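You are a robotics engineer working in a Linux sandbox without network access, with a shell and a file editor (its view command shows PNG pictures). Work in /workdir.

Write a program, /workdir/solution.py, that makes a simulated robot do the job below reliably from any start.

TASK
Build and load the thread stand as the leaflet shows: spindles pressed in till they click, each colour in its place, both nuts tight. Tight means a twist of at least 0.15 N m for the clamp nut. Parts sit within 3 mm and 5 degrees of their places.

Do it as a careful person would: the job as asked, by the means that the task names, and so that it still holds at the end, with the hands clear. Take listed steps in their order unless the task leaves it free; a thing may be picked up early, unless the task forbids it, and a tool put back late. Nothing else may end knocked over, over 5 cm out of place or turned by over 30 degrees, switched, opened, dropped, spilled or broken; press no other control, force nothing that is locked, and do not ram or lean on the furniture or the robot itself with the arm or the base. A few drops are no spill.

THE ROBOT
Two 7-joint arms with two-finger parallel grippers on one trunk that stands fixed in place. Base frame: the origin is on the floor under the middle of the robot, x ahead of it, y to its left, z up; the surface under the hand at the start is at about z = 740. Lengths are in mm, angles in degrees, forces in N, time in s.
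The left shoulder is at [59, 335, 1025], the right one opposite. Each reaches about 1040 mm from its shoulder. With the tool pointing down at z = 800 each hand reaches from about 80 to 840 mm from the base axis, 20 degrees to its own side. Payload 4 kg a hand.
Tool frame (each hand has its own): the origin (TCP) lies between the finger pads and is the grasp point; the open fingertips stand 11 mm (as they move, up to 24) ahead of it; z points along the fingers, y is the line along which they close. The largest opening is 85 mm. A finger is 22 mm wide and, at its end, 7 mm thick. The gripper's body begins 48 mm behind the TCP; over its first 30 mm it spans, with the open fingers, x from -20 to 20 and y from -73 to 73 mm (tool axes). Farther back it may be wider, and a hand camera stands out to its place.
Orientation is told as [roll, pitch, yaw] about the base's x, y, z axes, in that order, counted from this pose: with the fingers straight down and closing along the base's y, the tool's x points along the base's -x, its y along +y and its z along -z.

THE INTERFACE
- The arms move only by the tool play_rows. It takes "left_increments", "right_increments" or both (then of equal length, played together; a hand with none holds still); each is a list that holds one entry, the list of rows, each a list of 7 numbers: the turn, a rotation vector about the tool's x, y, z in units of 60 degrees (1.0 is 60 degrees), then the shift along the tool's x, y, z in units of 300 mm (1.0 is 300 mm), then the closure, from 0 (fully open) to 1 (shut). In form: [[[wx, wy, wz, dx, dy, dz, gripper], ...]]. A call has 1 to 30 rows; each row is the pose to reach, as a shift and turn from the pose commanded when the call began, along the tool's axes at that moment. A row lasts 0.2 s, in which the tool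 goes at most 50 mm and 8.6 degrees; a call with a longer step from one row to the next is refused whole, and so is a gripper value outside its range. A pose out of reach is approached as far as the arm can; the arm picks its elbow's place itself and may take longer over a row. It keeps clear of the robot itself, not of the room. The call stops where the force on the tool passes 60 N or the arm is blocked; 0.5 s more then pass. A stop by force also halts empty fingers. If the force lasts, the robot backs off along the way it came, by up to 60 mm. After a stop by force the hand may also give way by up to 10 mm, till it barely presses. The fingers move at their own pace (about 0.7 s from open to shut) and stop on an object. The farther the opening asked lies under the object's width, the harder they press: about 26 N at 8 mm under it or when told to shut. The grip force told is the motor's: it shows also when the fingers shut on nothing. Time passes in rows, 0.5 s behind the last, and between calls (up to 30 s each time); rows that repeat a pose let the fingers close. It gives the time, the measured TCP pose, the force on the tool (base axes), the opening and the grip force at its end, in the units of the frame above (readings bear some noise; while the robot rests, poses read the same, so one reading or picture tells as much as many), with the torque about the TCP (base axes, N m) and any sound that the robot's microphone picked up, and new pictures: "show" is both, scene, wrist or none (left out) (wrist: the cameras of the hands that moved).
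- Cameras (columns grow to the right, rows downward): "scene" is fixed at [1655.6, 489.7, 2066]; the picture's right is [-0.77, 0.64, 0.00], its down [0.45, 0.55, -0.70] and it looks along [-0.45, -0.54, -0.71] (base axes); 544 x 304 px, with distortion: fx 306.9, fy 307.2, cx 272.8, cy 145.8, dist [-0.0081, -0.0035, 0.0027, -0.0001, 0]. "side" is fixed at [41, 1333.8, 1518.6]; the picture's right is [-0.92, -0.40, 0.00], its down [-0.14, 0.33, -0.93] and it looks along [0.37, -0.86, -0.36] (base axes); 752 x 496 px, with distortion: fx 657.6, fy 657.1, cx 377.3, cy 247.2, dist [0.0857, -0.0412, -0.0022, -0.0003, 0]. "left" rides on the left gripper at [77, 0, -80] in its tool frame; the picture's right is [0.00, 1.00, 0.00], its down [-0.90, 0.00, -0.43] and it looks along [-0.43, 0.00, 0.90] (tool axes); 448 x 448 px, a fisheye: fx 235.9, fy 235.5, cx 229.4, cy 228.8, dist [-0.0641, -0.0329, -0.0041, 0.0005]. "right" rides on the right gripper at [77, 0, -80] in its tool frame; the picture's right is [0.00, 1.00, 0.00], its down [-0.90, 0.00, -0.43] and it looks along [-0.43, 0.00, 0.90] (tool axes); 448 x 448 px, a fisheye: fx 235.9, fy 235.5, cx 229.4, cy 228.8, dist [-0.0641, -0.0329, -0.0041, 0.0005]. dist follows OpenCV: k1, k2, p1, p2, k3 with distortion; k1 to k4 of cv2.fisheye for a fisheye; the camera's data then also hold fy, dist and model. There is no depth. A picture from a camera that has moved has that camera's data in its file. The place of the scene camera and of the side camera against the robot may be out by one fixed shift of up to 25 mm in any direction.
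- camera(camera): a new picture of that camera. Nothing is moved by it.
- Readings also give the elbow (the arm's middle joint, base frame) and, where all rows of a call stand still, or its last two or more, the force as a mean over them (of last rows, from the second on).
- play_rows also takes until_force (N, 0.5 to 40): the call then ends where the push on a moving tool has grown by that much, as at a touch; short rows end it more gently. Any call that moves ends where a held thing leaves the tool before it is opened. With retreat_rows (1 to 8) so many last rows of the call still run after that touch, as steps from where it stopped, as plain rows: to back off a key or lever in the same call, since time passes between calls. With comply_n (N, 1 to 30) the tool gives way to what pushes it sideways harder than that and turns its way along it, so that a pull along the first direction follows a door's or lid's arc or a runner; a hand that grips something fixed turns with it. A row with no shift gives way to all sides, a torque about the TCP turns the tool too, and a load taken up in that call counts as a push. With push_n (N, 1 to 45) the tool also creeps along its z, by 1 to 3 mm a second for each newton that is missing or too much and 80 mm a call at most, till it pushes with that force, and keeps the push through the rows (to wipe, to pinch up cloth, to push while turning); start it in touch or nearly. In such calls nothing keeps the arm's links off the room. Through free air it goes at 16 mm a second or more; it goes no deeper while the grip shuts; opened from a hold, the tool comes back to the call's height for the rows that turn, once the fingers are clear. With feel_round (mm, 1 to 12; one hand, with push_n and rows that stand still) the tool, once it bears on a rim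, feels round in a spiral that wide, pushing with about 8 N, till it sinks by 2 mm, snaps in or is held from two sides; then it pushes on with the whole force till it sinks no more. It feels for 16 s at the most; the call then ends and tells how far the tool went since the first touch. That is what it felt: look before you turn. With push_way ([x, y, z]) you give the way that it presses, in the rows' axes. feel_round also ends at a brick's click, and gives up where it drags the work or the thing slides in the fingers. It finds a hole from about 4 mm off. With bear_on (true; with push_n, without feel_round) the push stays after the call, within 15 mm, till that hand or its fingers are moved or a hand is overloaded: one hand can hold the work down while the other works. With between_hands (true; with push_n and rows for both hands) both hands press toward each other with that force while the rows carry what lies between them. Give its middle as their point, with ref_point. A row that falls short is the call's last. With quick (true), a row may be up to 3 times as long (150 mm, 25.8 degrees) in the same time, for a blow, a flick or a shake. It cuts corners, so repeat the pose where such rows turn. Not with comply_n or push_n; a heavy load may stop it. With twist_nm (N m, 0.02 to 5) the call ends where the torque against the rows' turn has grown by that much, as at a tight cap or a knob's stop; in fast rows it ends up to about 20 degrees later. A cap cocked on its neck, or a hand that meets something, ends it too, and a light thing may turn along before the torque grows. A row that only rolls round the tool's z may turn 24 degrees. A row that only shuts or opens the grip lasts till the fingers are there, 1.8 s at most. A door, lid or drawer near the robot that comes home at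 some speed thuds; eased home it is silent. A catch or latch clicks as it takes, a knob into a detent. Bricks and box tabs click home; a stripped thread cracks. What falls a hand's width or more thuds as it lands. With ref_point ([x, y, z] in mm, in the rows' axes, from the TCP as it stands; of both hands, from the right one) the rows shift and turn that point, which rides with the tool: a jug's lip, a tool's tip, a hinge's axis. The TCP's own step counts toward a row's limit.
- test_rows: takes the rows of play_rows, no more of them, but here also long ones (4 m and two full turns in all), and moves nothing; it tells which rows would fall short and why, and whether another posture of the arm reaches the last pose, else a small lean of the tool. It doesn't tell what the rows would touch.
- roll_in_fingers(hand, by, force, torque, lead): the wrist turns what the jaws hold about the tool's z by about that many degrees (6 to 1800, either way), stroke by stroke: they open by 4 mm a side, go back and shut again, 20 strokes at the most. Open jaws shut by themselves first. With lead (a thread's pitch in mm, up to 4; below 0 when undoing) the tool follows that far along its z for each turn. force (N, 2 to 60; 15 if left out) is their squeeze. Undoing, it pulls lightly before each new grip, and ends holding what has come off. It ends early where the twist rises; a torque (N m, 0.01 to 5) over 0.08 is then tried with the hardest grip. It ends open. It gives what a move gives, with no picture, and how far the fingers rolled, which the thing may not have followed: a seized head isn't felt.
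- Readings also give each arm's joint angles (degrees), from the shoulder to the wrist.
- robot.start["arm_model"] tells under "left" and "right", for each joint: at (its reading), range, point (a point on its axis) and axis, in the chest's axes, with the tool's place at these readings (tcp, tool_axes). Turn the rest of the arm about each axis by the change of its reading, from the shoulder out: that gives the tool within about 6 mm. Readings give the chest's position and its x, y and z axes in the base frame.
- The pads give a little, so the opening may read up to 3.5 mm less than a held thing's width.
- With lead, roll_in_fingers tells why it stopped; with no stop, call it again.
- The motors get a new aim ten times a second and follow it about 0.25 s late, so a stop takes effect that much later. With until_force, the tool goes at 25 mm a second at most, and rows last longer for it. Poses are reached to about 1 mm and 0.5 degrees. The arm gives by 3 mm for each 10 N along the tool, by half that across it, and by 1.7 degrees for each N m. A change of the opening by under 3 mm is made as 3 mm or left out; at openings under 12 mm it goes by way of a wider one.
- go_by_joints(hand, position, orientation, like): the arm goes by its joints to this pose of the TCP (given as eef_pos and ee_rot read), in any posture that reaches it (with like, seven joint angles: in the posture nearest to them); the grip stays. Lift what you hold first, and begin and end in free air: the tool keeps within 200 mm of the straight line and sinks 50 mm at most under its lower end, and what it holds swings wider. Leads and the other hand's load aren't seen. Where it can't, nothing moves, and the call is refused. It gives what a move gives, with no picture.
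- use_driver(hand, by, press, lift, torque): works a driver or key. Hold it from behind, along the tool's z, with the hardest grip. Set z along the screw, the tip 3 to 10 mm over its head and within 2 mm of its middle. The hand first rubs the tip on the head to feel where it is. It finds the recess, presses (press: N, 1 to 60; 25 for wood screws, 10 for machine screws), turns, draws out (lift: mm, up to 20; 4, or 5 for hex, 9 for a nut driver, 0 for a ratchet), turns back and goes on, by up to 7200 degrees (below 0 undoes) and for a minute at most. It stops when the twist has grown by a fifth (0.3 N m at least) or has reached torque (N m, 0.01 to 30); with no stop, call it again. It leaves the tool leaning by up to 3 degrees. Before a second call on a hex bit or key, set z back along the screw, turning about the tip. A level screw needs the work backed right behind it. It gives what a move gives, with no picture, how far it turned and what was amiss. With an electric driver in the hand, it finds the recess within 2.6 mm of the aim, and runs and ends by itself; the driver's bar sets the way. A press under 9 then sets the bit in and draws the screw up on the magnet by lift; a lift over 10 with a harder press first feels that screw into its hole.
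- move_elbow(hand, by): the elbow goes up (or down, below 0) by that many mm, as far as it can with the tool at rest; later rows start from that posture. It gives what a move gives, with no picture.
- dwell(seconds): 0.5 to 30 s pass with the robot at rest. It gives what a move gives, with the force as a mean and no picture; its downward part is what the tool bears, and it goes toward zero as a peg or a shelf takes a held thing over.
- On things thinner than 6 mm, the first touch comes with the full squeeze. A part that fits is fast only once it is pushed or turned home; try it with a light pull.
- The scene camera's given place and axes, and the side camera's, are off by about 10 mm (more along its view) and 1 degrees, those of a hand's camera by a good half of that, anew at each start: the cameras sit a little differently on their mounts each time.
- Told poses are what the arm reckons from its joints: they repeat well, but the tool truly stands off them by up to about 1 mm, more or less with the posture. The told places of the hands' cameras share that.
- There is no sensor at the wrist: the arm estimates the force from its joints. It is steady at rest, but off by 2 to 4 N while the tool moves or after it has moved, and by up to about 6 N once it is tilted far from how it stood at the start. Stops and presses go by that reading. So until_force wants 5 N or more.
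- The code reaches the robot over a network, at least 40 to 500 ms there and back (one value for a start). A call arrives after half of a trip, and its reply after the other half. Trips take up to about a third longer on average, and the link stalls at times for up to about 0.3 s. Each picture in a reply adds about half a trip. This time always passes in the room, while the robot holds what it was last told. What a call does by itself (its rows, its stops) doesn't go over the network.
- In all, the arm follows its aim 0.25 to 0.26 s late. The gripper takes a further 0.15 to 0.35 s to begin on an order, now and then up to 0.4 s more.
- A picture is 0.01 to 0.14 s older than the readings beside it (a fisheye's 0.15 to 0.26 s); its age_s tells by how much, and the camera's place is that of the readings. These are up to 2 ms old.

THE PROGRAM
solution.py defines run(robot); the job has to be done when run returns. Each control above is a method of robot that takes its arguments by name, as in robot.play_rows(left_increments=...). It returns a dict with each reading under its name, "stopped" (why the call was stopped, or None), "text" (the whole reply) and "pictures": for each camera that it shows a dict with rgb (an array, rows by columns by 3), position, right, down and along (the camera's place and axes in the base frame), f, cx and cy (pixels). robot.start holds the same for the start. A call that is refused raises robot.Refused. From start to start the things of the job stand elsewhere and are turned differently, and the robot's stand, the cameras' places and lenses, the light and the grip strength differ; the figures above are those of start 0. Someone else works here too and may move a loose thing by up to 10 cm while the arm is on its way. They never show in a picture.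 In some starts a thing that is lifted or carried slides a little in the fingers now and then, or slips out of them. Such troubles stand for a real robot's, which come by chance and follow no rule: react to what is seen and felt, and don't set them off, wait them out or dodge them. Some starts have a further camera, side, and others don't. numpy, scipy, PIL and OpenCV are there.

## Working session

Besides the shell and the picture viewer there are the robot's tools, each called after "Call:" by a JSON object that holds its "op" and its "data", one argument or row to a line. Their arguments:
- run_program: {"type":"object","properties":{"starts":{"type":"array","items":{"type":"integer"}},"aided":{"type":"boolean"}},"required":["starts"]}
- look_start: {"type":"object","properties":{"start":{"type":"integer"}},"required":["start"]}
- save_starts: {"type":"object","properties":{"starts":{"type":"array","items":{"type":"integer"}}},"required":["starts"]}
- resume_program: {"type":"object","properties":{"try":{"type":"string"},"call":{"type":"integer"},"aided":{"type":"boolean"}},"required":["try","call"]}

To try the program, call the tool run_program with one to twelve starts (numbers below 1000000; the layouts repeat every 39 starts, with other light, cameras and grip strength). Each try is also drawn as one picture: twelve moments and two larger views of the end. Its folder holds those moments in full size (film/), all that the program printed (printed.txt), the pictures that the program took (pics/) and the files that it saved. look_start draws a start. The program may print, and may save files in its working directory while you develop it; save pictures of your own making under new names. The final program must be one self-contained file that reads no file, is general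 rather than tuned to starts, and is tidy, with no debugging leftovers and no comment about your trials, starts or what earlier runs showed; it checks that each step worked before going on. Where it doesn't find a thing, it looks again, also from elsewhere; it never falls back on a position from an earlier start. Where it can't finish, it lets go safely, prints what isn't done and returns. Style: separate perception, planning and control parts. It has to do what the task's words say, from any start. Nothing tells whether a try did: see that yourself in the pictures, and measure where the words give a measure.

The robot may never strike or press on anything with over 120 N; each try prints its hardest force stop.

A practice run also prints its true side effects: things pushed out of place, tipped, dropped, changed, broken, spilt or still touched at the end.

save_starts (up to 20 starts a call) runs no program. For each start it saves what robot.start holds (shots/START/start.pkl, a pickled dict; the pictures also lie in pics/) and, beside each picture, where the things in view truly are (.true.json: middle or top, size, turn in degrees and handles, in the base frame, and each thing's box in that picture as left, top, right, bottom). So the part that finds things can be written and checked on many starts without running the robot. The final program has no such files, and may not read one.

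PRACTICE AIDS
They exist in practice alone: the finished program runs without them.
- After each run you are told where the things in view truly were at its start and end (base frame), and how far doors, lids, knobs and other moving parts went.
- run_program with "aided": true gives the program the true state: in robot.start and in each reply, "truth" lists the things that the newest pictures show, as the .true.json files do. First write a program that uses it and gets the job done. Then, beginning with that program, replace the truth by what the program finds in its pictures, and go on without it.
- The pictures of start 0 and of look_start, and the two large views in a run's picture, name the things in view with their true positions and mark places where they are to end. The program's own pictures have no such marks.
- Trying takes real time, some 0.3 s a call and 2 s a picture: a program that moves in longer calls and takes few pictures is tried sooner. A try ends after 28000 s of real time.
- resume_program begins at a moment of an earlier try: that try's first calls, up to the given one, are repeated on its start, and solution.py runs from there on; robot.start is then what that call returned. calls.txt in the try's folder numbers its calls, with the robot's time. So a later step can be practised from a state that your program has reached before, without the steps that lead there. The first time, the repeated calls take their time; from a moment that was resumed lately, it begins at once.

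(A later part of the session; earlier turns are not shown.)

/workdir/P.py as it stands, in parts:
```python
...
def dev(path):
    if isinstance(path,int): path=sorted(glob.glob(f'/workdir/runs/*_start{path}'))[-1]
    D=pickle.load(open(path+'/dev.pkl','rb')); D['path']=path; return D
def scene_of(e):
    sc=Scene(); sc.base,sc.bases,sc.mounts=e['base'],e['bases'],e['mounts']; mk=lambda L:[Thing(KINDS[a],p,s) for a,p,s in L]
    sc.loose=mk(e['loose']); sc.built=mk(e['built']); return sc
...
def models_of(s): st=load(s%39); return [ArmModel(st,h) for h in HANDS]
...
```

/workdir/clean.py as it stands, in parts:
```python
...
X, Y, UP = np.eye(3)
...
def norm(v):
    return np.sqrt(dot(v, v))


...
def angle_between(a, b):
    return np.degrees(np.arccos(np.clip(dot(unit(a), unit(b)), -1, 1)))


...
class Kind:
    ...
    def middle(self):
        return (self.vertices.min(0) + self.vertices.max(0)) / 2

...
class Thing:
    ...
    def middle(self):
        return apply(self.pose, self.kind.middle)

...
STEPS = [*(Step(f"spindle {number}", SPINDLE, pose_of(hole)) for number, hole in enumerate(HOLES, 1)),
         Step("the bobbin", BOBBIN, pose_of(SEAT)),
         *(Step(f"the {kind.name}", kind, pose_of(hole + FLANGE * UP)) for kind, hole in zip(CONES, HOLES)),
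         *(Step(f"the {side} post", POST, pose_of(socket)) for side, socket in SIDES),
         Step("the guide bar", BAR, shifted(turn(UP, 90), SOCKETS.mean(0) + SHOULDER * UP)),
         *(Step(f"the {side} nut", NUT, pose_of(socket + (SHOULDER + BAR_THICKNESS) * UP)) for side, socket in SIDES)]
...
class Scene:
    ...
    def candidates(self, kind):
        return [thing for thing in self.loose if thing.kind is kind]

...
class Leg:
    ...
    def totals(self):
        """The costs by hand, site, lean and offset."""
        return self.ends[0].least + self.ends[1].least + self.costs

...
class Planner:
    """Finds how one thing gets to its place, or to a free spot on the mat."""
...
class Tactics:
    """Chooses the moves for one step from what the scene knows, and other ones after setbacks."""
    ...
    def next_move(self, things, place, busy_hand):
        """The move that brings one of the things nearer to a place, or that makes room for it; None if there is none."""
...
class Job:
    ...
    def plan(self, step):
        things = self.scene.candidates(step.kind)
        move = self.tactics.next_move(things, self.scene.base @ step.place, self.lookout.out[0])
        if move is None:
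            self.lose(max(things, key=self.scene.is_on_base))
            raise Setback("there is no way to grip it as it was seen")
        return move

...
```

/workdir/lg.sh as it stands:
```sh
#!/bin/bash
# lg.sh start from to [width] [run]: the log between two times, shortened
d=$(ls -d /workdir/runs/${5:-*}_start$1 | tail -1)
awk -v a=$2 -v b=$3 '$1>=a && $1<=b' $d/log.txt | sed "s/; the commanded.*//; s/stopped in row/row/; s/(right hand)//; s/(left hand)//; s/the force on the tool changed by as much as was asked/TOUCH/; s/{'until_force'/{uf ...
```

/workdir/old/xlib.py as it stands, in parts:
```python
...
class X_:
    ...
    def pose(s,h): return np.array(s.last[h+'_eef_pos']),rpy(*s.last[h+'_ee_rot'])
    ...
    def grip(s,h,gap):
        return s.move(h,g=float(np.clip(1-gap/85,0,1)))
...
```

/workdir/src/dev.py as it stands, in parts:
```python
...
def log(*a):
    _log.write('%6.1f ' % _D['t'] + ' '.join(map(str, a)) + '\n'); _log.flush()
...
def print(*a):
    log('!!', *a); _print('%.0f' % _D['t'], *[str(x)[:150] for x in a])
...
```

```bash
cd /workdir && grep -B1 -A7 "'by': -1800" runs/016_start43/log.txt | sed "s/; the commanded.*//; s/  */ /g" | cut -c1-230; grep -A3 "'by': -1800" runs/016_start52/log.txt | sed "s/; the commanded.*//; s/  */ /g" | cut -c1-230 | head -12; echo; ./lg.sh 48 775 1035 160 | grep -v ' [rl] [0-9]* \[.*gap 8[45]' | grep -v "recheck True .* cone"
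```

```text
1586.3 height 3.6
1656.0 > roll r 0 {'by': -1800, 'lead': -0.8} [604.6,-92.7,950.1] [0.0,-0.0,28.0] F [-2.0,-1.0,0.0] gap 38.1 ['fingers rolled: -751.0', 'strokes: 6']
1658.3 > play r 1 [604.6,-92.6,950.1] [0.0,-0.0,28.0] F [-2.0,-2.0,0.0] gap 24.9 
1658.3 !! Setback with the right nut: it does not get tight
1658.3 PLAN DROP OFF nut right detour to [458.0,-124.0,753.0] tilt 0 cost 1.0 from [434.0,-313.0,759.0] tilt 0 tool 0 0 hold [0.8,-0.3,28.4] w 26.0 40.0 40.0 0.5s real 4171
1660.7 > play r 30 [606.0,-94.7,1029.7] [0.0,-2.0,22.0] F [-0.0,-1.0,-0.0] gap 0.0 ['stopped in row 4 (right hand): the held thing left the tool
1660.7 !! Setback with the right nut: the right hand did not get there: stopped in row 4 (right hand): the held thing left the tool
1662.5 > play r 1 [605.9,-94.5,1029.3] [0.0,-2.0,22.0] F [-0.0,-2.0,1.0] gap 39.9 
1664.3 > play r 4 [604.9,-95.1,1099.8] [0.0,-2.0,22.0] F [0.0,-0.0,0.0] gap 39.9 
1481.7 > roll l 0 {'by': -1800, 'lead': -0.8} [555.7,215.3,952.6] [-3.0,-0.0,61.0] F [1.0,-2.0,-2.0] gap 0.0 ['fingers rolled: 0.0', 'strokes: 0', 'stopped: the jaws are shut, and hold nothing']
1481.7 !! Setback with the left nut: it does not get tight
1483.5 > play l 1 [555.7,215.3,952.6] [-3.0,-0.0,61.0] F [1.0,-2.0,-2.0] gap 40.0 
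1485.7 > play l 4 [554.0,216.0,1023.2] [-2.0,0.0,61.0] F [2.0,-2.0,-1.0] gap 40.0 
--
1589.8 > roll l 0 {'by': -1800, 'lead': -0.8} [559.0,211.3,930.9] [-0.0,1.0,-130.0] F [-2.0,-1.0,-1.0] gap 0.0 ['fingers rolled: 0.0', 'strokes: 0', 'stopped: the jaws are shut, and hold nothing']
1589.8 !! Setback with the left nut: it does not get tight
1591.5 > play l 1 [559.0,211.3,930.9] [-0.0,1.0,-130.0] F [-2.0,-1.0,-1.0] gap 40.0 
1593.5 > play l 4 [558.2,211.0,1001.3] [-0.0,1.0,-130.0] F [0.0,-2.0,-2.0] gap 40.0 
--
2847.0 > roll l 0 {'by': -1800, 'lead': -0.8} [555.9,213.0,930.9] [-0.0,0.0,150.0] F [-0.0,-1.0,-2.0] gap 0.0 ['fingers rolled: 0.0', 'strokes: 0', 'stopped: the jaws are shut, and hold nothing']
2847.0 !! Setback with the left nut: it does not get tight

 777 l 30 [514.7,-36.7,901.3] [0,-0,40] F [1,-2,2] gap 38.8 
 777.8 l 1 [514.7,-36.6,901.3] [0,-0,40] F [0,-2,1] gap 38.8 
 777.8 hold view 93 change [0.3,-0.3,-0.2] 0.6 true-seen [-0,0.9,0] tilt 0/1
 779.1 l 1 [514.7,-36.5,901.6] [0,1,40] F [1,-2,-0] gap 38.8 
 784.4 l 22 {uf: 10} [515.2,-36.3,823.8] [0,0,40] F [1,-2,1] gap 38.8 ["row 22 : TOUCH
 784.4 height 0.7
 784.4 height 0.7
 785.6 l 1 [515.2,-36.3,823.8] [0,0,40] F [2,-2,1] gap 52.8 
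 787.2 l 4 [515,-35.4,893.8] [0,0,40] F [1,-2,0] gap 52.8 
 788.6 in place True view 94 true-seen [-0.4,-0.4,0.3] tilt 0/0
 788.6 PLAN the left post: post left direct cost 1.2 from [621,-195,837] tilt 0 tool 30 30 hold [-3.7,0,137.3] w 14 28 28 0.6s
 792.2 recheck True post view 95 0.88 moved [-1.3,0.3,-0] true-seen [0.7,-0.4,-0.6] tilt 0/0
 794.2 l 1 [599.3,-195,955.2] [-0,-30,0] F [1,-2,1] gap 28 
 795.4 l 2 [598.3,-194.5,919.6] [-0,-30,0] F [0,-2,0] gap 28 
 797.8 l 9 {uf: 10} [615.4,-194.6,889.3] [0,-30,-0] F [-0,0,1] gap 28 
 799 l 1 [615.3,-193.9,889.2] [0,-30,-0] F [-0,-0,2] gap 14 
 805.2 l 27 [555.7,159.4,956.5] [0,-30,90] F [0,-3,0] gap 5.6 
 805.2 hold view 96 change [1.1,-2.3,-0.1] 2.2 true-seen [0.4,-5.2,-38.8] tilt 12/2
 806.2 l 1 [555.2,158.5,957.3] [1,-32,89] F [-0,-4,2] gap 5.6 
 806.2 !! Setback with the left post: it has slid in the fingers
 806.2 PLAN DROP OFF post left detour to [472,283,753] tilt 0 cost 2.1 from [619,-195,837] tilt 0 tool 32 32 hold [-3.7,0.6,137.1] w 14 28 28 0.5s
 809.5 l 10 [470.1,280.9,950.5] [0,-32,60] F [-1,-3,1] gap 5.6 
 809.5 hold view 97 change [-0.7,-1.8,0.3] 2.1 true-seen [-1.9,-2.2,-39.2] tilt 10/2
 810.5 l 1 [469.9,281.2,949.9] [1,-34,59] F [-0,-2,-0] gap 5.6 
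 812.8 l 17 {uf: 10} [470.6,280.4,928] [1,-34,59] F [0,-2,0] gap 5.6 ["row 9 : TOUCH
 814.2 l 1 [470.6,280.3,928] [1,-34,59] F [1,-2,0] gap 28 
 815.8 l 4 [460.5,263.6,992.3] [1,-34,59] F [-1,-2,0] gap 28 
 817.4 recheck False post view 98 0.00 moved [0,0,0] true-seen [30.7,77.6,-77.5] tilt 90/0
 827.4 search [post] [472,283,752] [190,190] views 99 3 11s
 827.4 found post [503,361,757] 0.93 tilt 90 true-seen [0.1,0.2,1.7] tilt 90/90
 847.8 search [post] [503,361,757] [110,110] views 102 3 2s
 847.8 found post [503,361,758] 0.94 tilt 90 true-seen [-0.3,0.3,1.2] tilt 90/90
 847.8 PLAN the left post: post right direct cost 1.5 from [621,-275,837] tilt 0 tool 20 20 hold [-2.1,0,139.7] w 14 28 28 0.4s
 856.2 recheck True post view 105 0.77 moved [-0.2,-0.9,-0] true-seen [-0.4,0.8,-0.6] tilt 0/0
 858.4 r 1 [620.7,-260.6,959.7] [0,-20,-90] F [0,0,-1] gap 27.6 
 859.4 r 2 [620.4,-261.5,924.5] [0,-20,-89] F [0,1,-1] gap 27.6 
 861.8 r 9 {uf: 10} [620.3,-273.6,891.9] [0,-20,-89] F [1,1,-0] gap 27.6 
 863 r 1 [620.3,-273.5,892.1] [0,-20,-89] F [0,1,-0] gap 14 
 869.9 r 30 [569.9,65.4,1018.8] [-9,-7,129] F [1,1,-0] gap 14 
 872.9 r 12 [556.1,160.5,959.5] [0,-20,90] F [1,-1,-0] gap 14 
 872.9 hold view 106 change [0.6,-1.3,-0.1] 1.3 true-seen [-0.6,1.6,0.1] tilt 0/1
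 873.8 r 1 [555.3,160.2,960.4] [0,-21,90] F [1,-1,-1] gap 14 
 876.9 r 18 {uf: 10} [556.2,161,925.5] [0,-22,90] F [-1,-1,1] gap 14 ["row 13 : TOUCH
 876.9 height 29
 894.1 r 6 {push_n: 12, feel_round: 7} [550.4,159.7,923.9] [-1,-21,90] F [3,-3,8] gap 14 [went: [-5.5, -1, -1.5]]
 895.8 r 7 {uf: 5} [550.7,160.7,924] [-1,-22,90] F [0,-1,1] gap 14 ["row 5 : TOUCH
 895.8 height 27.5
 895.8 !! Setback with the left post: it does not go home
 895.8 PLAN DROP OFF post right detour to [715,-137,753] tilt 0 cost 1.7 from [620,-276,837] tilt 0 tool 21 21 hold [-2.3,0.4,140.1] w 14 28 28 0.3s
 902.9 r 30 [646.4,-13.4,983.4] [5,7,-124] F [0,1,-1] gap 14 
 907.6 r 20 [713.3,-136.2,952.7] [0,-22,-20] F [-0,-0,-1] gap 14 
 907.6 hold view 107 change [2.8,-0.4,0] 2.5 true-seen [-1.2,0.9,1.8] tilt 2/3
 908.7 r 1 [712,-135.8,952.8] [0,-19,-20] F [1,-0,-2] gap 14 
 912.7 r 17 {uf: 10} [712.4,-136.6,890.3] [0,-19,-20] F [-2,0,4] gap 14 
 913.5 r 1 [711.9,-136.5,890.3] [0,-19,-20] F [-0,0,-0] gap 14 
 914.7 r 1 [712,-136.4,890.2] [0,-18,-20] F [-0,1,-0] gap 28.4 
 916.2 r 4 [700.9,-133.5,959] [0,-18,-20] F [0,1,-1] gap 28.4 
 917.9 recheck True post view 108 0.98 moved [-2.2,0.8,0] true-seen [-0.1,0.4,-0.5] tilt 0/0
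 917.9 PLAN the left post: post right direct cost 2.2 from [713,-136,837] tilt 0 tool 20 20 hold [-2.1,0,139.7] w 14 28 28 0.4s
 919.9 recheck True post view 109 0.99 moved [0,0.1,0.5] true-seen [-0.1,0.4,-1] tilt 0/0
 921.9 r 1 [700.5,-131.7,959.6] [-0,-20,-20] F [0,1,-0] gap 27.6 
 922.8 r 2 [699.7,-131,924.2] [-0,-20,-20] F [0,1,-0] gap 27.6 
 925.2 r 9 {uf: 10} [711.6,-135.5,891.8] [-0,-20,-20] F [1,1,-0] gap 27.6 
 926.6 r 1 [711.6,-135.4,891.9] [-0,-20,-20] F [1,1,0] gap 14 
 933.5 r 30 [604.8,67,969] [-12,4,166] F [1,-1,-1] gap 14 
 938.3 r 21 [555.7,160.6,958.8] [0,-20,90] F [0,-0,-0] gap 14 
 938.3 hold view 110 change [0.7,-1,0.1] 1.2 true-seen [-1.4,0.7,0] tilt 0/1
 942.6 r 18 {uf: 10} [555.6,161,895.7] [0,-22,90] F [1,-2,6] gap 14 
 943.4 r 1 [555.6,161,895.8] [0,-22,90] F [2,-1,1] gap 14 
 943.4 height 0
 943.4 height 0
 944.8 r 1 [555.6,160.9,895.7] [0,-22,90] F [1,-0,0] gap 28.4 
 946.5 r 4 [556.1,148.6,963.9] [0,-21,90] F [-0,0,-1] gap 28.4 
 948.3 in place True view 111 true-seen [-0.7,0.3,-0.9] tilt 0/0
 948.3 !! Setback with the right post: there is no way to grip it as it was seen
 970.3 search [post] [503,361,752] [190,190] views 112 3 6s
 970.3 found post [503,361,757] 0.83 tilt 90 true-seen [-0.3,0.2,1.6] tilt 90/90
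 992.5 search [post] [503,361,757] [110,110] views 115 3 2s
 992.5 found post [503,361,758] 0.85 tilt 90 true-seen [-0.1,0.3,0.8] tilt 90/90
 992.5 !! Setback with the right post: there is no way to grip it as it was seen
1011.2 search [post] [503,361,752] [190,190] views 118 3 5s
1011.2 found post [503,361,757] 0.74 tilt 90 true-seen [-0.3,0.3,1.8] tilt 90/90
1031.4 search [post] [503,361,757] [110,110] views 121 3 1s
1031.4 found post [503,361,758] 0.75 tilt 90 true-seen [-0.4,0.3,1.3] tilt 90/90
1031.4 !! Setback with the right post: there is no way to grip it as it was seen
```

```bash
cd /workdir && cat > t42.py <<'E'
import re,glob,sys,numpy as np,collections
R=collections.defaultdict(list)
for f in sorted(sum((glob.glob(f'runs/{r}_start*/log.txt') for r in sys.argv[1:]),[])):
    kind=None
    for l in open(f):
        m=re.search(r'PLAN .*?(?:: |OFF )(.*) (left|right) (direct|detour)',l)
        if m: kind=m[1].split()[-1]
        m=re.search(r'hold view (\d+) (\w+) (\S+) (\S+) true-seen (\S+) tilt (\d+)/(\d+)',l)
        if m:
            c,e=np.array(eval(m[3])),np.array(eval(m[5])); R[kind].append((c+e,e,m[2],f[5:-8].replace('_start',':')+':'+m[1],m[4],m[6],m[7]))
for k,L in R.items():
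    ok=[x for x in L if np.linalg.norm(x[0])<2.6 and x[2]!='NONE']
    print(k,len(L),'none',sum(x[2]=='NONE' for x in L),'before',np.sqrt(np.mean([x[0]**2 for x in ok],0)).round(2),'after',np.sqrt(np.mean([x[1]**2 for x in ok],0)).round(2))
    for x in L:
        if np.linalg.norm(x[0])>=2.6 or np.linalg.norm(x[1])>2.6: print('   ',x[3],x[2],'before',x[0].round(1),'after',x[1],'turn',x[4],'tilt true/seen',x[5],x[6])
E
python3 t42.py 014 015 016
```

```text
None 179 none 0 before [0.56 0.68 0.74] after [0.56 0.68 0.74]
    014:12:78 change before [-2.6 -0.2 -1. ] after [-2.6 -0.2 -1. ] turn 0.0 tilt true/seen 35 35
    014:12:99 change before [-0.6 -0.2 -3. ] after [-0.6 -0.2 -3. ] turn 0.0 tilt true/seen 0 0
    014:13:25 change before [ 1.3 -3.7 -1.4] after [ 1.3 -3.7 -1.4] turn 0.0 tilt true/seen 79 82
    014:17:25 change before [-2.7  0.1 -2.3] after [-2.7  0.1 -2.3] turn 0.0 tilt true/seen 6 0
    014:17:29 change before [-4.4 -0.2  2.1] after [-4.4 -0.2  2.1] turn 0.0 tilt true/seen 5 0
    014:17:30 change before [-1.5  0.5  6.5] after [-1.5  0.5  6.5] turn 0.0 tilt true/seen 88 74
    014:3:25 change before [ 0.8  3.5 -1. ] after [ 0.8  3.5 -1. ] turn 0.0 tilt true/seen 41 39
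    014:3:90 change before [ -0.2 -14.7 -34.3] after [ -0.2 -14.7 -34.3] turn 0.0 tilt true/seen 13 1
    014:3:100 change before [-2.9  0.6  8.7] after [-2.9  0.6  8.7] turn 0.0 tilt true/seen 4 0
    014:3:152 change before [ -0.3   0.  -18.3] after [ -0.3   0.  -18.3] turn 0.0 tilt true/seen 179 1
    014:3:153 change before [15.6  0.  -8.5] after [15.6 -0.  -8.5] turn 0.0 tilt true/seen 107 79
    014:3:156 change before [  0.4  -3.6 -19.1] after [  0.4  -3.6 -19.1] turn 0.0 tilt true/seen 173 2
    014:3:157 change before [16.6  0.3 -2.8] after [16.6  0.3 -2.8] turn 0.0 tilt true/seen 101 77
    014:3:160 change before [  0.6  -4.7 -18. ] after [  0.6  -4.7 -18. ] turn 0.0 tilt true/seen 171 0
    014:3:161 change before [16.8  0.3  7.6] after [16.8  0.3  7.6] turn 0.0 tilt true/seen 84 78
    014:3:164 change before [  0.9  -4.8 -18.9] after [  0.9  -4.8 -18.9] turn 0.0 tilt true/seen 174 2
    014:3:165 change before [14.1  0.  -5.5] after [14.1  0.  -5.5] turn 0.0 tilt true/seen 103 78
    014:3:168 change before [  0.   -4.6 -17.7] after [ -0.   -4.6 -17.7] turn 0.0 tilt true/seen 174 2
    014:3:169 change before [13.7  0.9 -5.1] after [13.7  0.9 -5.1] turn 0.0 tilt true/seen 103 76
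    014:5:70 change before [ 1.5  0.1 -3.3] after [ 1.5  0.1 -3.3] turn 0.0 tilt true/seen 0 0
    014:5:71 change before [ 1.9  3.3 -0.7] after [ 1.9  3.3 -0.7] turn 0.0 tilt true/seen 96 94
    014:6:96 change before [ 0.3  6.9 -5.5] after [ 0.3  6.9 -5.5] turn 0.0 tilt true/seen 0 0
    014:6:97 change before [ 0.1 -7.1 -6.2] after [ 0.1 -7.1 -6.2] turn 0.0 tilt true/seen 0 0
    014:6:100 change before [ 0.3 -6.3 -3. ] after [ 0.3 -6.3 -3. ] turn 0.0 tilt true/seen 0 0
    014:9:77 change before [-12.6   3.1 -19.9] after [-12.6   3.1 -19.9] turn 0.0 tilt true/seen 32 0
    014:9:78 change before [ -3.2  -7.1 -16. ] after [ -3.2  -7.1 -16. ] turn 0.0 tilt true/seen 82 0
spindle 185 none 37 before [0.53 0.58 0.76] after [0.6  0.62 0.85]
    016:43:46 change before [-0.1  1.4 -2.3] after [-0.7  2.1 -1.3] turn 0.2 tilt true/seen 34 38
    016:45:43 NONE before [ 0.4  0.3 -2.7] after [ 0.4  0.3 -2.7] turn 0.0 tilt true/seen 1 0
    016:45:57 NONE before [-0.2  3.  -2.3] after [-0.2  3.  -2.3] turn 0.0 tilt true/seen 4 0
    016:45:60 NONE before [-0.4  0.4 -4.4] after [-0.4  0.4 -4.4] turn 0.0 tilt true/seen 1 0
    016:45:72 change before [-0.2  2.6 -0.9] after [-0.1  2.4 -0.5] turn 0.2 tilt true/seen 1 0
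    016:58:52 change before [ 0.  -1.7 -5.3] after [ 0.2 -0.3 -4.9] turn 0.5 tilt true/seen 2 0
    016:73:77 change before [ 2.4 -1.9 -1.3] after [ 2.  -0.9 -1.7] turn 1.0 tilt true/seen 2 1
bobbin 19 none 0 before [0.26 0.74 0.88] after [0.28 0.7  0.67]
cone 109 none 0 before [0.54 0.52 0.55] after [0.62 0.6  0.54]
    016:43:82 change before [ 0.9  0.9 -6.7] after [ 0.7  1.  -5.9] turn 0.7 tilt true/seen 0 1
post 52 none 2 before [0.69 0.67 0.67] after [0.76 1.03 0.66]
    015:20:137 change before [ 0.1 -1.1 -0.2] after [ 0.  -3.6 -0.1] turn 2.6 tilt true/seen 0 3
    016:48:96 change before [  1.5  -7.5 -38.9] after [  0.4  -5.2 -38.8] turn 2.2 tilt true/seen 12 2
    016:48:97 change before [ -2.6  -4.  -38.9] after [ -1.9  -2.2 -39.2] turn 2.1 tilt true/seen 10 2
    016:59:140 change before [-0.2  0.4 -0.2] after [-1.3  2.3 -0.2] turn 2.5 tilt true/seen 0 2
    016:68:81 change before [  0.8  -0.7 -33.9] after [  1.   -1.2 -33.9] turn 0.6 tilt true/seen 1 0
    016:68:120 NONE before [-11.8  10.3 -37.9] after [-11.8  10.3 -37.9] turn 0.0 tilt true/seen 8 0
bar 16 none 0 before [0.38 0.83 0.41] after [0.78 0.77 0.29]
    016:52:111 change before [ 1.   1.6 -5. ] after [ 1.7  1.9 -1.9] turn 2.7 tilt true/seen 4 3
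    016:68:132 change before [ 0.3  1.4 -4.3] after [ 0.7  1.  -2.4] turn 2.1 tilt true/seen 4 2
```

```bash
cd /workdir && export OMP_NUM_THREADS=1 && cat > t43.py <<'E'
from P import *
import P
# t43.py start time : replays the first plan at or after a time
s=int(sys.argv[1]); D=dev(s); e=[e for e in D['events'] if e['name']=='plan' and e['t']>=float(sys.argv[2])][int(sys.argv[3]) if len(sys.argv)>3 else 0]; del D['views']
sc=scene_of(e); st=[q for q in STEPS if q.name==e['step']][0]; M=models_of(s); T=Tactics(sc,M); th=sc.candidates(st.kind)
print(e['t'],st.name,[(t.middle.round(1),t.pose[:3,2],t.pose[:3,0]) for t in th]); pickle.dump((e,s),open('tmp/plan.pkl','wb'))
_f=Planner._first_of
def f(legs,costs=0.,rests=None,limit=np.inf):
    print('  legs',[(l.grip.span,[r.least.min().round(1) for r in l.ends],l.totals().min().round(1)) for l in legs],'rest tilt',None if rests is None else angle_between(rests[0,0,:3,2],UP).round(),end=' ')
    r=_f(legs,costs,rests,limit); print('->',r and round(r.cost,1)); return r
Planner._first_of=staticmethod(f)
m=T.next_move(th,sc.base@st.place,e['busy']); print(m and (m.hand,m.cost,m.end.pose[:3,3]))
E
python3 t43.py 48 940; python3 t43.py 62 1340
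```

```text
948.3 the right post [(array([503.3, 360.7, 757.8]), array([ 0.39,  0.92, -0.  ]), array([-0., -0., -1.]))]
  legs [((100, 150.0), [np.float64(inf), np.float64(inf)], np.float64(inf))] rest tilt None -> None
  legs [((100, 150.0), [np.float64(inf), np.float64(inf)], np.float64(inf)), ((100, 150.0), [np.float64(0.2), np.float64(0.2)], np.float64(0.4))] rest tilt 0.0 -> None
  legs [((50, 100), [np.float64(inf), np.float64(inf)], np.float64(inf)), ((100, 150.0), [np.float64(0.2), np.float64(0.2)], np.float64(0.4))] rest tilt 0.0 -> None
  legs [((0, 50), [np.float64(inf), np.float64(inf)], np.float64(inf)), ((100, 150.0), [np.float64(0.2), np.float64(0.2)], np.float64(0.4))] rest tilt 0.0 -> None
  legs [((100, 150.0), [np.float64(0.2), np.float64(0.2)], np.float64(3.0)), ((100, 150.0), [np.float64(inf), np.float64(inf)], np.float64(inf))] rest tilt 90.0 -> None
  legs [((50, 100), [np.float64(0.2), np.float64(0.2)], np.float64(6.0)), ((100, 150.0), [np.float64(inf), np.float64(inf)], np.float64(inf))] rest tilt 90.0 -> None
  legs [((0, 50), [np.float64(0.2), np.float64(0.2)], np.float64(7.0)), ((100, 150.0), [np.float64(inf), np.float64(inf)], np.float64(inf))] rest tilt 90.0 -> None
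None
1348.2 the right post [(array([ 450. , -377.8,  759.1]), array([-0.24,  0.97, -0.01]), array([-0.01, -0.01, -1.  ]))]
  legs [((100, 150.0), [np.float64(inf), np.float64(inf)], np.float64(inf))] rest tilt None -> None
  legs [((100, 150.0), [np.float64(inf), np.float64(inf)], np.float64(inf)), ((100, 150.0), [np.float64(0.2), np.float64(0.2)], np.float64(0.4))] rest tilt 0.0 -> None
  legs [((50, 100), [np.float64(inf), np.float64(inf)], np.float64(inf)), ((100, 150.0), [np.float64(0.2), np.float64(0.2)], np.float64(0.4))] rest tilt 0.0 -> None
  legs [((0, 50), [np.float64(inf), np.float64(inf)], np.float64(inf)), ((100, 150.0), [np.float64(0.2), np.float64(0.2)], np.float64(0.4))] rest tilt 0.0 -> None
  legs [((100, 150.0), [np.float64(0.4), np.float64(0.2)], np.float64(1.7)), ((100, 150.0), [np.float64(inf), np.float64(inf)], np.float64(inf))] rest tilt 90.0 -> None
  legs [((50, 100), [np.float64(0.3), np.float64(0.2)], np.float64(5.2)), ((100, 150.0), [np.float64(inf), np.float64(inf)], np.float64(inf))] rest tilt 90.0 -> None
  legs [((0, 50), [np.float64(0.3), np.float64(0.2)], np.float64(6.4)), ((100, 150.0), [np.float64(inf), np.float64(inf)], np.float64(inf))] rest tilt 90.0 -> None
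None
```

```bash
cd /workdir && wc -l src/*.py && cat src/g_job.py
```

```text
   215 src/a_geometry.py
    51 src/b_hand.py
   172 src/b_kit.py
   122 src/c_scene.py
   511 src/c_sight.py
   314 src/d_grasp.py
   247 src/d_motion.py
    98 src/dev.py
   138 src/f_arm.py
   349 src/g_job.py
  2217 total


class Lookout:
    """Moves the hands' cameras about, one arm at a time, and hands their pictures to the scene."""
    OVERVIEWS = ((520, 0), (560, -220), (560, 220), (700, 0), (400, 0))
    # Ever closer sweeps: the spots to look at, from the base and mirrored, and from how far.
    SWEEPS = ((((130, 200), (130, 400), (-20, 460), (-170, 400), (-20, 300), (-170, 180)), 310),
              (((-225, 60), (-225, 190), (-225, 320), (-225, 450), (-90, 450), (50, 450), (190, 450)), 190),
              (grid((-200, -60, 80, 200), (70, 210, 350, 490)), 220))
    BASE_VIEWS = ((280, 0, 0, 15), (210, 0.25, -0.55, 60), (220, 0, 0.45, 120), (160, 0, 0, 180))
    PARTS = (*sorted(CONES, key=lambda kind: kind.look == "pale"), SPINDLE, NUT, BOBBIN, POST, BAR)
    TABLE_HALF, NEAR_HALF = (290, 590), (190, 190)

    def __init__(self, robot):
        self.robot, self.scene = robot, Scene()
        self.arms = {hand: Arm(robot, hand) for hand in HANDS}
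        self.out = list(HANDS)      # the hands that are over the table

    def airspace(self):
        """The terrain, filled up to where things may reach that the scene does not know."""
        return Terrain(self.scene.solids(), floor=POST_TOP if self.scene.lacking(POST) else LOOSE_TOP)

    def park(self, hand):
        arm = self.arms[hand]
        arm.opening = FULL_GAP
        arm.travel(arm.model.upright(330, 480, 1100), hand_shape(FULL_GAP), self.airspace())
        self.out.remove(hand)

    def use(self, hand):
        """The arm of a hand, once the other is out of its way."""
        for other in set(self.out) - {hand}:
            self.park(other)
        self.out = [hand]
        return self.arms[hand]

    def picture(self, arm):
        picture = self.robot.camera(camera=arm.hand)["pictures"][arm.hand]
        return self.scene.view(picture, arm.hand, arm.measured, arm.gap)

    def look(self, hand, target, distance, **wishes):
        """A list with a view of the target, which is empty if the camera cannot get there."""
        arm, airspace = self.use(hand), self.airspace()
        pose = viewpoint(arm.model, arm.joints, np.asarray(target, float), distance, airspace, **wishes)
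        if pose is None:
            return []
        try:
            arm.opening = FULL_GAP
            arm.travel(pose, hand_shape(FULL_GAP), airspace)
        except Setback:
            return []
        return [self.picture(arm)]

    def sweep(self, spots, distance):
        """Views of the spots, given from the base and mirrored, each side by the hand that belongs to it."""
        views = []
        for hand in sorted(HANDS, key=lambda hand: hand not in self.out):
            side = self.arms[hand].model.side
            for x, y in spots:
                target = (self.scene.base[0, 3] + x, self.scene.base[1, 3] + side * y, MAT_TOP)
                views += self.look(hand, target, distance, yaws=side * np.arange(60, 200, 15))
        return views

    def look_around(self, point, distance, reach=0):
        """Views from three sides of a point, and of so much more around it."""
        hand = self.out[0]
        if self.arms[hand].model.side * point[1] < -150:
            hand = HANDS[1 - HANDS.index(hand)]
        sides = [direction(azimuth) for azimuth in (180, 60, -60)]
        return sum((self.look(hand, point + reach * side, distance, sight=-UP - 0.35 * side) for side in sides), [])

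    def survey(self):
        """Finds the base and the parts, and how each camera is mounted."""
        for x, y in self.OVERVIEWS:
            views = self.look("right", (x, y, MAT_TOP), 380)
            if views and self.scene.find_base(views):
                break
        else:
            raise LookupError("the base is not to be seen")
        views = self.sweep(*self.SWEEPS[0])
        for hand in HANDS:
            views += self._calibrate(hand, views)
        shunned = self.scene.placed([UNDER_BAR])
        self._search(views, self.scene.base[:3, 3], self.TABLE_HALF, shunned)
        self.search_table(self.SWEEPS[1:], views, shunned)

    def _calibrate(self, hand, earlier):
        model, middle, views = self.arms[hand].model, self.scene.base[:3, 3], []
        outward = unit((middle - model.shoulder) * (1, 1, 0))
        for farther in (0, 30, 60):
            for distance, ahead, aside, yaw in self.BASE_VIEWS:
                sight = ahead * outward + aside * model.side * cross(UP, outward) - UP
                views += self.look(hand, middle, distance + farther, sight=sight,
                                   yaws=model.side * (yaw + np.array([-15, 0, 15])))
            if self.scene.calibrate(hand, earlier + views):
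                return views
        raise LookupError(f"the {hand} camera does not make out the base's holes")

    def check_base(self):
        """Looks whether the mat is still where it was."""
        views = self.look_around(self.scene.base[:3, 3], 300)
        if views:
            self.scene.follow_base(views)

    def _search(self, views, centre, half, shunned=()):
        """Finds what is lacking within an area, and goes for a closer look at whatever is not plain."""
        for _ in range(3):
            found = self.scene.find_parts(views, self.PARTS, centre, half, shunned)
            mistaken = [thing for thing in found if not (is_plain(thing) or self._inspect(thing))]
            shunned = [*shunned, *(solid for thing in mistaken for solid in thing.solids)]
            if not mistaken:
                return

    def _inspect(self, thing):
        """Finds a thing anew from close by. Returns whether it is likely to be there."""
        views = self.look_around(thing.middle, max(180, thing.kind.size))
        if len(views) < 2:
            return True
        thing.support /= 2
        self.scene.doubt(thing)
        found = self.scene.find_parts(views, [thing.kind], thing.middle, np.full(2, thing.kind.size / 2 + 25))
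        for doubtful in (thing for thing in found if thing.support < LIKELY):
            self.scene.doubt(doubtful)
        return any(thing in self.scene.loose for thing in found)

    def search_table(self, sweeps=SWEEPS, views=(), shunned=()):
        """Looks over the table, ever more closely, till no part is lacking."""
        for spots, distance in sweeps:
            if any(map(self.scene.lacking, self.PARTS)):
                views = [*views, *self.sweep(spots, distance)]
                self._search(views, self.scene.base[:3, 3], self.TABLE_HALF, shunned)
        self.scene.make_do()

    def search_near(self, point):
        """Looks near a point for what is lacking, and whether the parts there have been disturbed."""
        point = np.r_[point[:2], MAT_TOP]
        views = self.look_around(point, 250, reach=45)
        for thing in [thing for thing in self.scene.loose if norm((thing.middle - point)[:2]) < 130]:
            showing = nearest_views(views, thing.middle, 3)
            if showing and not any(self.scene.recheck(thing, view) for view in showing):
                self.scene.loose.remove(thing)
        if len(views) > 1:
            self._search(views, point, self.NEAR_HALF)

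    def shows_in_place(self, thing):
        views = self.look_around(thing.middle, 200)
        return bool(views) and self.scene.shows_in_place(thing, views)


class Job:
    """Takes the leaflet's steps in their order, each until it has worked."""
    MOVES, CLICK_FORCE = 14, 25.0
    THREAD_LEAD, TIGHT, MOST_ROLLED = 0.8, 0.25, 4000

    def __init__(self, robot):
        self.lookout = Lookout(robot)
        self.scene, self.arms = self.lookout.scene, self.lookout.arms
        self.tactics = Tactics(self.scene, [arm.model for arm in self.arms.values()])
        self.steps = list(STEPS)
        self.carried = None     # the move whose thing is in the fingers
        self.astray = None      # where a thing was last known that is no longer there

    def run(self):
        self.lookout.survey()
        while self.steps:
            self.take(self.steps[0])
            self.steps.pop(0)

    def finish(self):
        """Sets down what a hand still holds and takes the hands clear."""
        for _ in range(3):
            try:
                self.empty_hand()
                for hand in list(self.lookout.out):
                    self.lookout.park(hand)
                return
            except Setback as setback:
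                print(f"While clearing the hands: {setback}")

    def take(self, step):
        setbacks = self.tactics.setbacks = []
        for _ in range(self.MOVES):
            try:
                self.empty_hand()
                self.retrieve(step)
                move = self.plan(step)
                self.pick(move)
                if move.rest is None:
                    return self.fit(move)
                self.set_down(move)
            except Setback as setback:
                print(f"Setback with {step.name}: {setback}")
                setbacks.append(self.lookout.out[0])
        raise LookupError(f"no way has been found to fit {step.name}")

    def lose(self, thing):
        self.scene.lose(thing)
        self.astray = thing.middle

    def empty_hand(self):
        """After a setback: sets down what is in the fingers, or notes where it has left them."""
        move = self.carried
        if move and self.arms[move.hand].is_loaded:
            self.set_down(self.tactics.way_to_drop_off(move))
        elif move:
            self.astray = self.arms[move.hand].pose[:3, 3]
            self.withdraw(move, move.start)

    def retrieve(self, step):
        """Looks for a thing that has gone astray: near by, in its own place, and then all over the table."""
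        if len(self.tactics.setbacks) % 4 == 3:
            self.lookout.check_base()
        if self.astray is not None:
            self.lookout.search_near(self.astray)
            in_place = Thing(step.kind, shifted(self.scene.base @ step.place, step.kind.proud * UP))
            is_near, self.astray = norm((self.astray - in_place.middle)[:2]) < 60, None
            if is_near and self.scene.lacking(step.kind) and self.lookout.shows_in_place(in_place):
                self.scene.loose.append(in_place)
            self.lookout.search_table()
        if not self.scene.candidates(step.kind):
            self.lookout.search_table()
        if not self.scene.candidates(step.kind):
            raise LookupError(f"{step.name} is not to be found")

    def plan(self, step):
        things = self.scene.candidates(step.kind)
        move = self.tactics.next_move(things, self.scene.base @ step.place, self.lookout.out[0])
        if move is None:
            self.lose(max(things, key=self.scene.is_on_base))
            raise Setback("there is no way to grip it as it was seen")
        return move

    def pick(self, move):
        """Has a last look at the thing from above it, and grips it."""
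        arm, thing, tool = self.lookout.use(move.hand), move.thing, move.start.pose @ move.hold
        arm.opening = FULL_GAP
        hover = hover_over(arm.model, tool, Terrain(self.scene.solids()))
        arm.travel(hover, hand_shape(FULL_GAP), self.lookout.airspace(), then=[backed_off(tool), tool])
        if not self.scene.recheck(thing, self.lookout.picture(arm)):
            self.lose(thing)
            raise Setback("it is not where it was seen")
        if not move.adapt(Terrain(self.scene.solids(thing))):
            raise Setback("it lies otherwise than it seemed")
        tool = move.start.pose @ move.hold
        arm.set_gap(move.start.opening)
        arm.move(shifted(backed_off(tool), 20 * UP), backed_off(tool))
        arm.feel_toward(tool)
        if arm.miss(tool) < 3.5:
            arm.set_gap(0)
        if not arm.holds(move.grip.width):
            self.lose(thing)
            self.withdraw(move, move.start)
            raise Setback("the fingers did not get hold of it")
        move.close_at(arm.measured)
        self.scene.loose.remove(thing)
        self.carried = move

    def withdraw(self, move, stop):
        """Lets go, draws the fingers off and opens them wide. Returns the view from there."""
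        arm = self.arms[move.hand]
        tool, self.carried = arm.pose, None
        arm.set_gap(min(max(stop.opening, arm.gap + 6 * arm.is_loaded), FULL_GAP))
        arm.move(backed_off(tool), hover_over(arm.model, tool, Terrain(self.scene.solids())), pace=18)
        arm.set_gap(FULL_GAP)
        return self.lookout.picture(arm)

    def carry(self, move):
        """Carries the thing over the move's end and looks how it is held. Returns whether that is about as it was."""
        arm, terrain, tool = self.arms[move.hand], Terrain(self.scene.solids()), move.end.pose @ move.hold
        rise = move.rise(arm.model, terrain)
        arm.travel(shifted(tool, rise), move.shape, terrain, then=[tool, hover_over(arm.model, tool, terrain)])
        arm.check_load()
        hold = hold_in(self.lookout.picture(arm), move.thing.kind, move.hold)
        if hold is not None:
            move.hold = hold
            if arm.miss(shifted(move.end.pose @ hold, rise)) > 0.7:
                arm.move(shifted(move.end.pose @ hold, rise))
        return arm.holds(move.grip.width) and (hold is not None or move.thing.kind.look == "dark")

    def lower(self, move):
        arm = self.arms[move.hand]
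        arm.feel_toward(shifted(move.end.pose @ move.hold, -6 * UP))
        arm.check_load()

    def height(self, move):
        """How far the thing in the fingers stands above the move's end."""
        return (self.arms[move.hand].measured @ inverse(move.hold) - move.end.pose)[2, 3]

    def set_down(self, move):
        self.carry(move)
        self.lower(move)
        thing = Thing(move.thing.kind, move.rest)
        self.scene.loose.append(thing)
        if not self.scene.recheck(thing, self.withdraw(move, move.end)):
            self.lose(thing)

    def fit(self, move):
        """Lowers the thing into its place, makes it fast and sees that it is there."""
        arm, kind = self.arms[move.hand], move.thing.kind
        move.end.pose = self.scene.bases[move.hand] @ inverse(self.scene.base) @ move.end.pose
        if not self.carry(move) and len(self.tactics.setbacks) < 4:
            raise Setback("it has slid in the fingers")
        arm.clicked = False
        self.lower(move)
        if self.height(move) > kind.caught:
            arm.feel_round()
        height = self.height(move)
        if kind is SPINDLE and height < kind.caught and not arm.clicked:
            arm.feel_toward(shifted(arm.pose, -24 * UP), self.CLICK_FORCE, pace=1.5)
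        if not (arm.clicked if kind is SPINDLE else arm.is_loaded and height < kind.caught):
            raise Setback("it does not go home")
        if kind is NUT:
            self.tighten(move)
        thing = Thing(kind, move.end.pose)
        self.scene.built.append(thing)
        view = self.withdraw(move, move.end)
        if kind not in (SPINDLE, NUT):
            self.confirm(thing, view, felt_home=height < 3.5)

    def tighten(self, move):
        """Screws a nut down till the twist tells that it is tight. Otherwise takes it off again."""
        arm, rolled = self.arms[move.hand], 0.0
        while rolled < self.MOST_ROLLED:
            rolled += max(arm.roll(1800, lead=self.THREAD_LEAD, torque=self.TIGHT), 300)
            if "twist" in (arm.reply["stopped"] or "") and self.height(move) < 3:
                return
        arm.roll(-1800, lead=-self.THREAD_LEAD)
        arm.set_gap(0)
        raise Setback("it does not get tight")

    def confirm(self, thing, view, felt_home):
        """Sees that a part that is not fastened has stayed in its place. One that felt home must show elsewhere."""
        if self.scene.shows_in_place(thing, [view]) or self.lookout.shows_in_place(thing):
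            return
        self.scene.built.remove(thing)
        lacking = self.scene.lacking(thing.kind)
        self.lookout.search_near(thing.middle)
        if not felt_home or self.scene.lacking(thing.kind) < lacking:
            self.astray = thing.middle
            raise Setback("it does not show in its place")
        self.scene.built.append(thing)


def run(robot):
    job = Job(robot)
    try:
        job.run()
    except (Setback, LookupError) as trouble:
        print(f"Stopped: {trouble}. Not done: {', '.join(step.name for step in job.steps)}.")
    job.finish()
```

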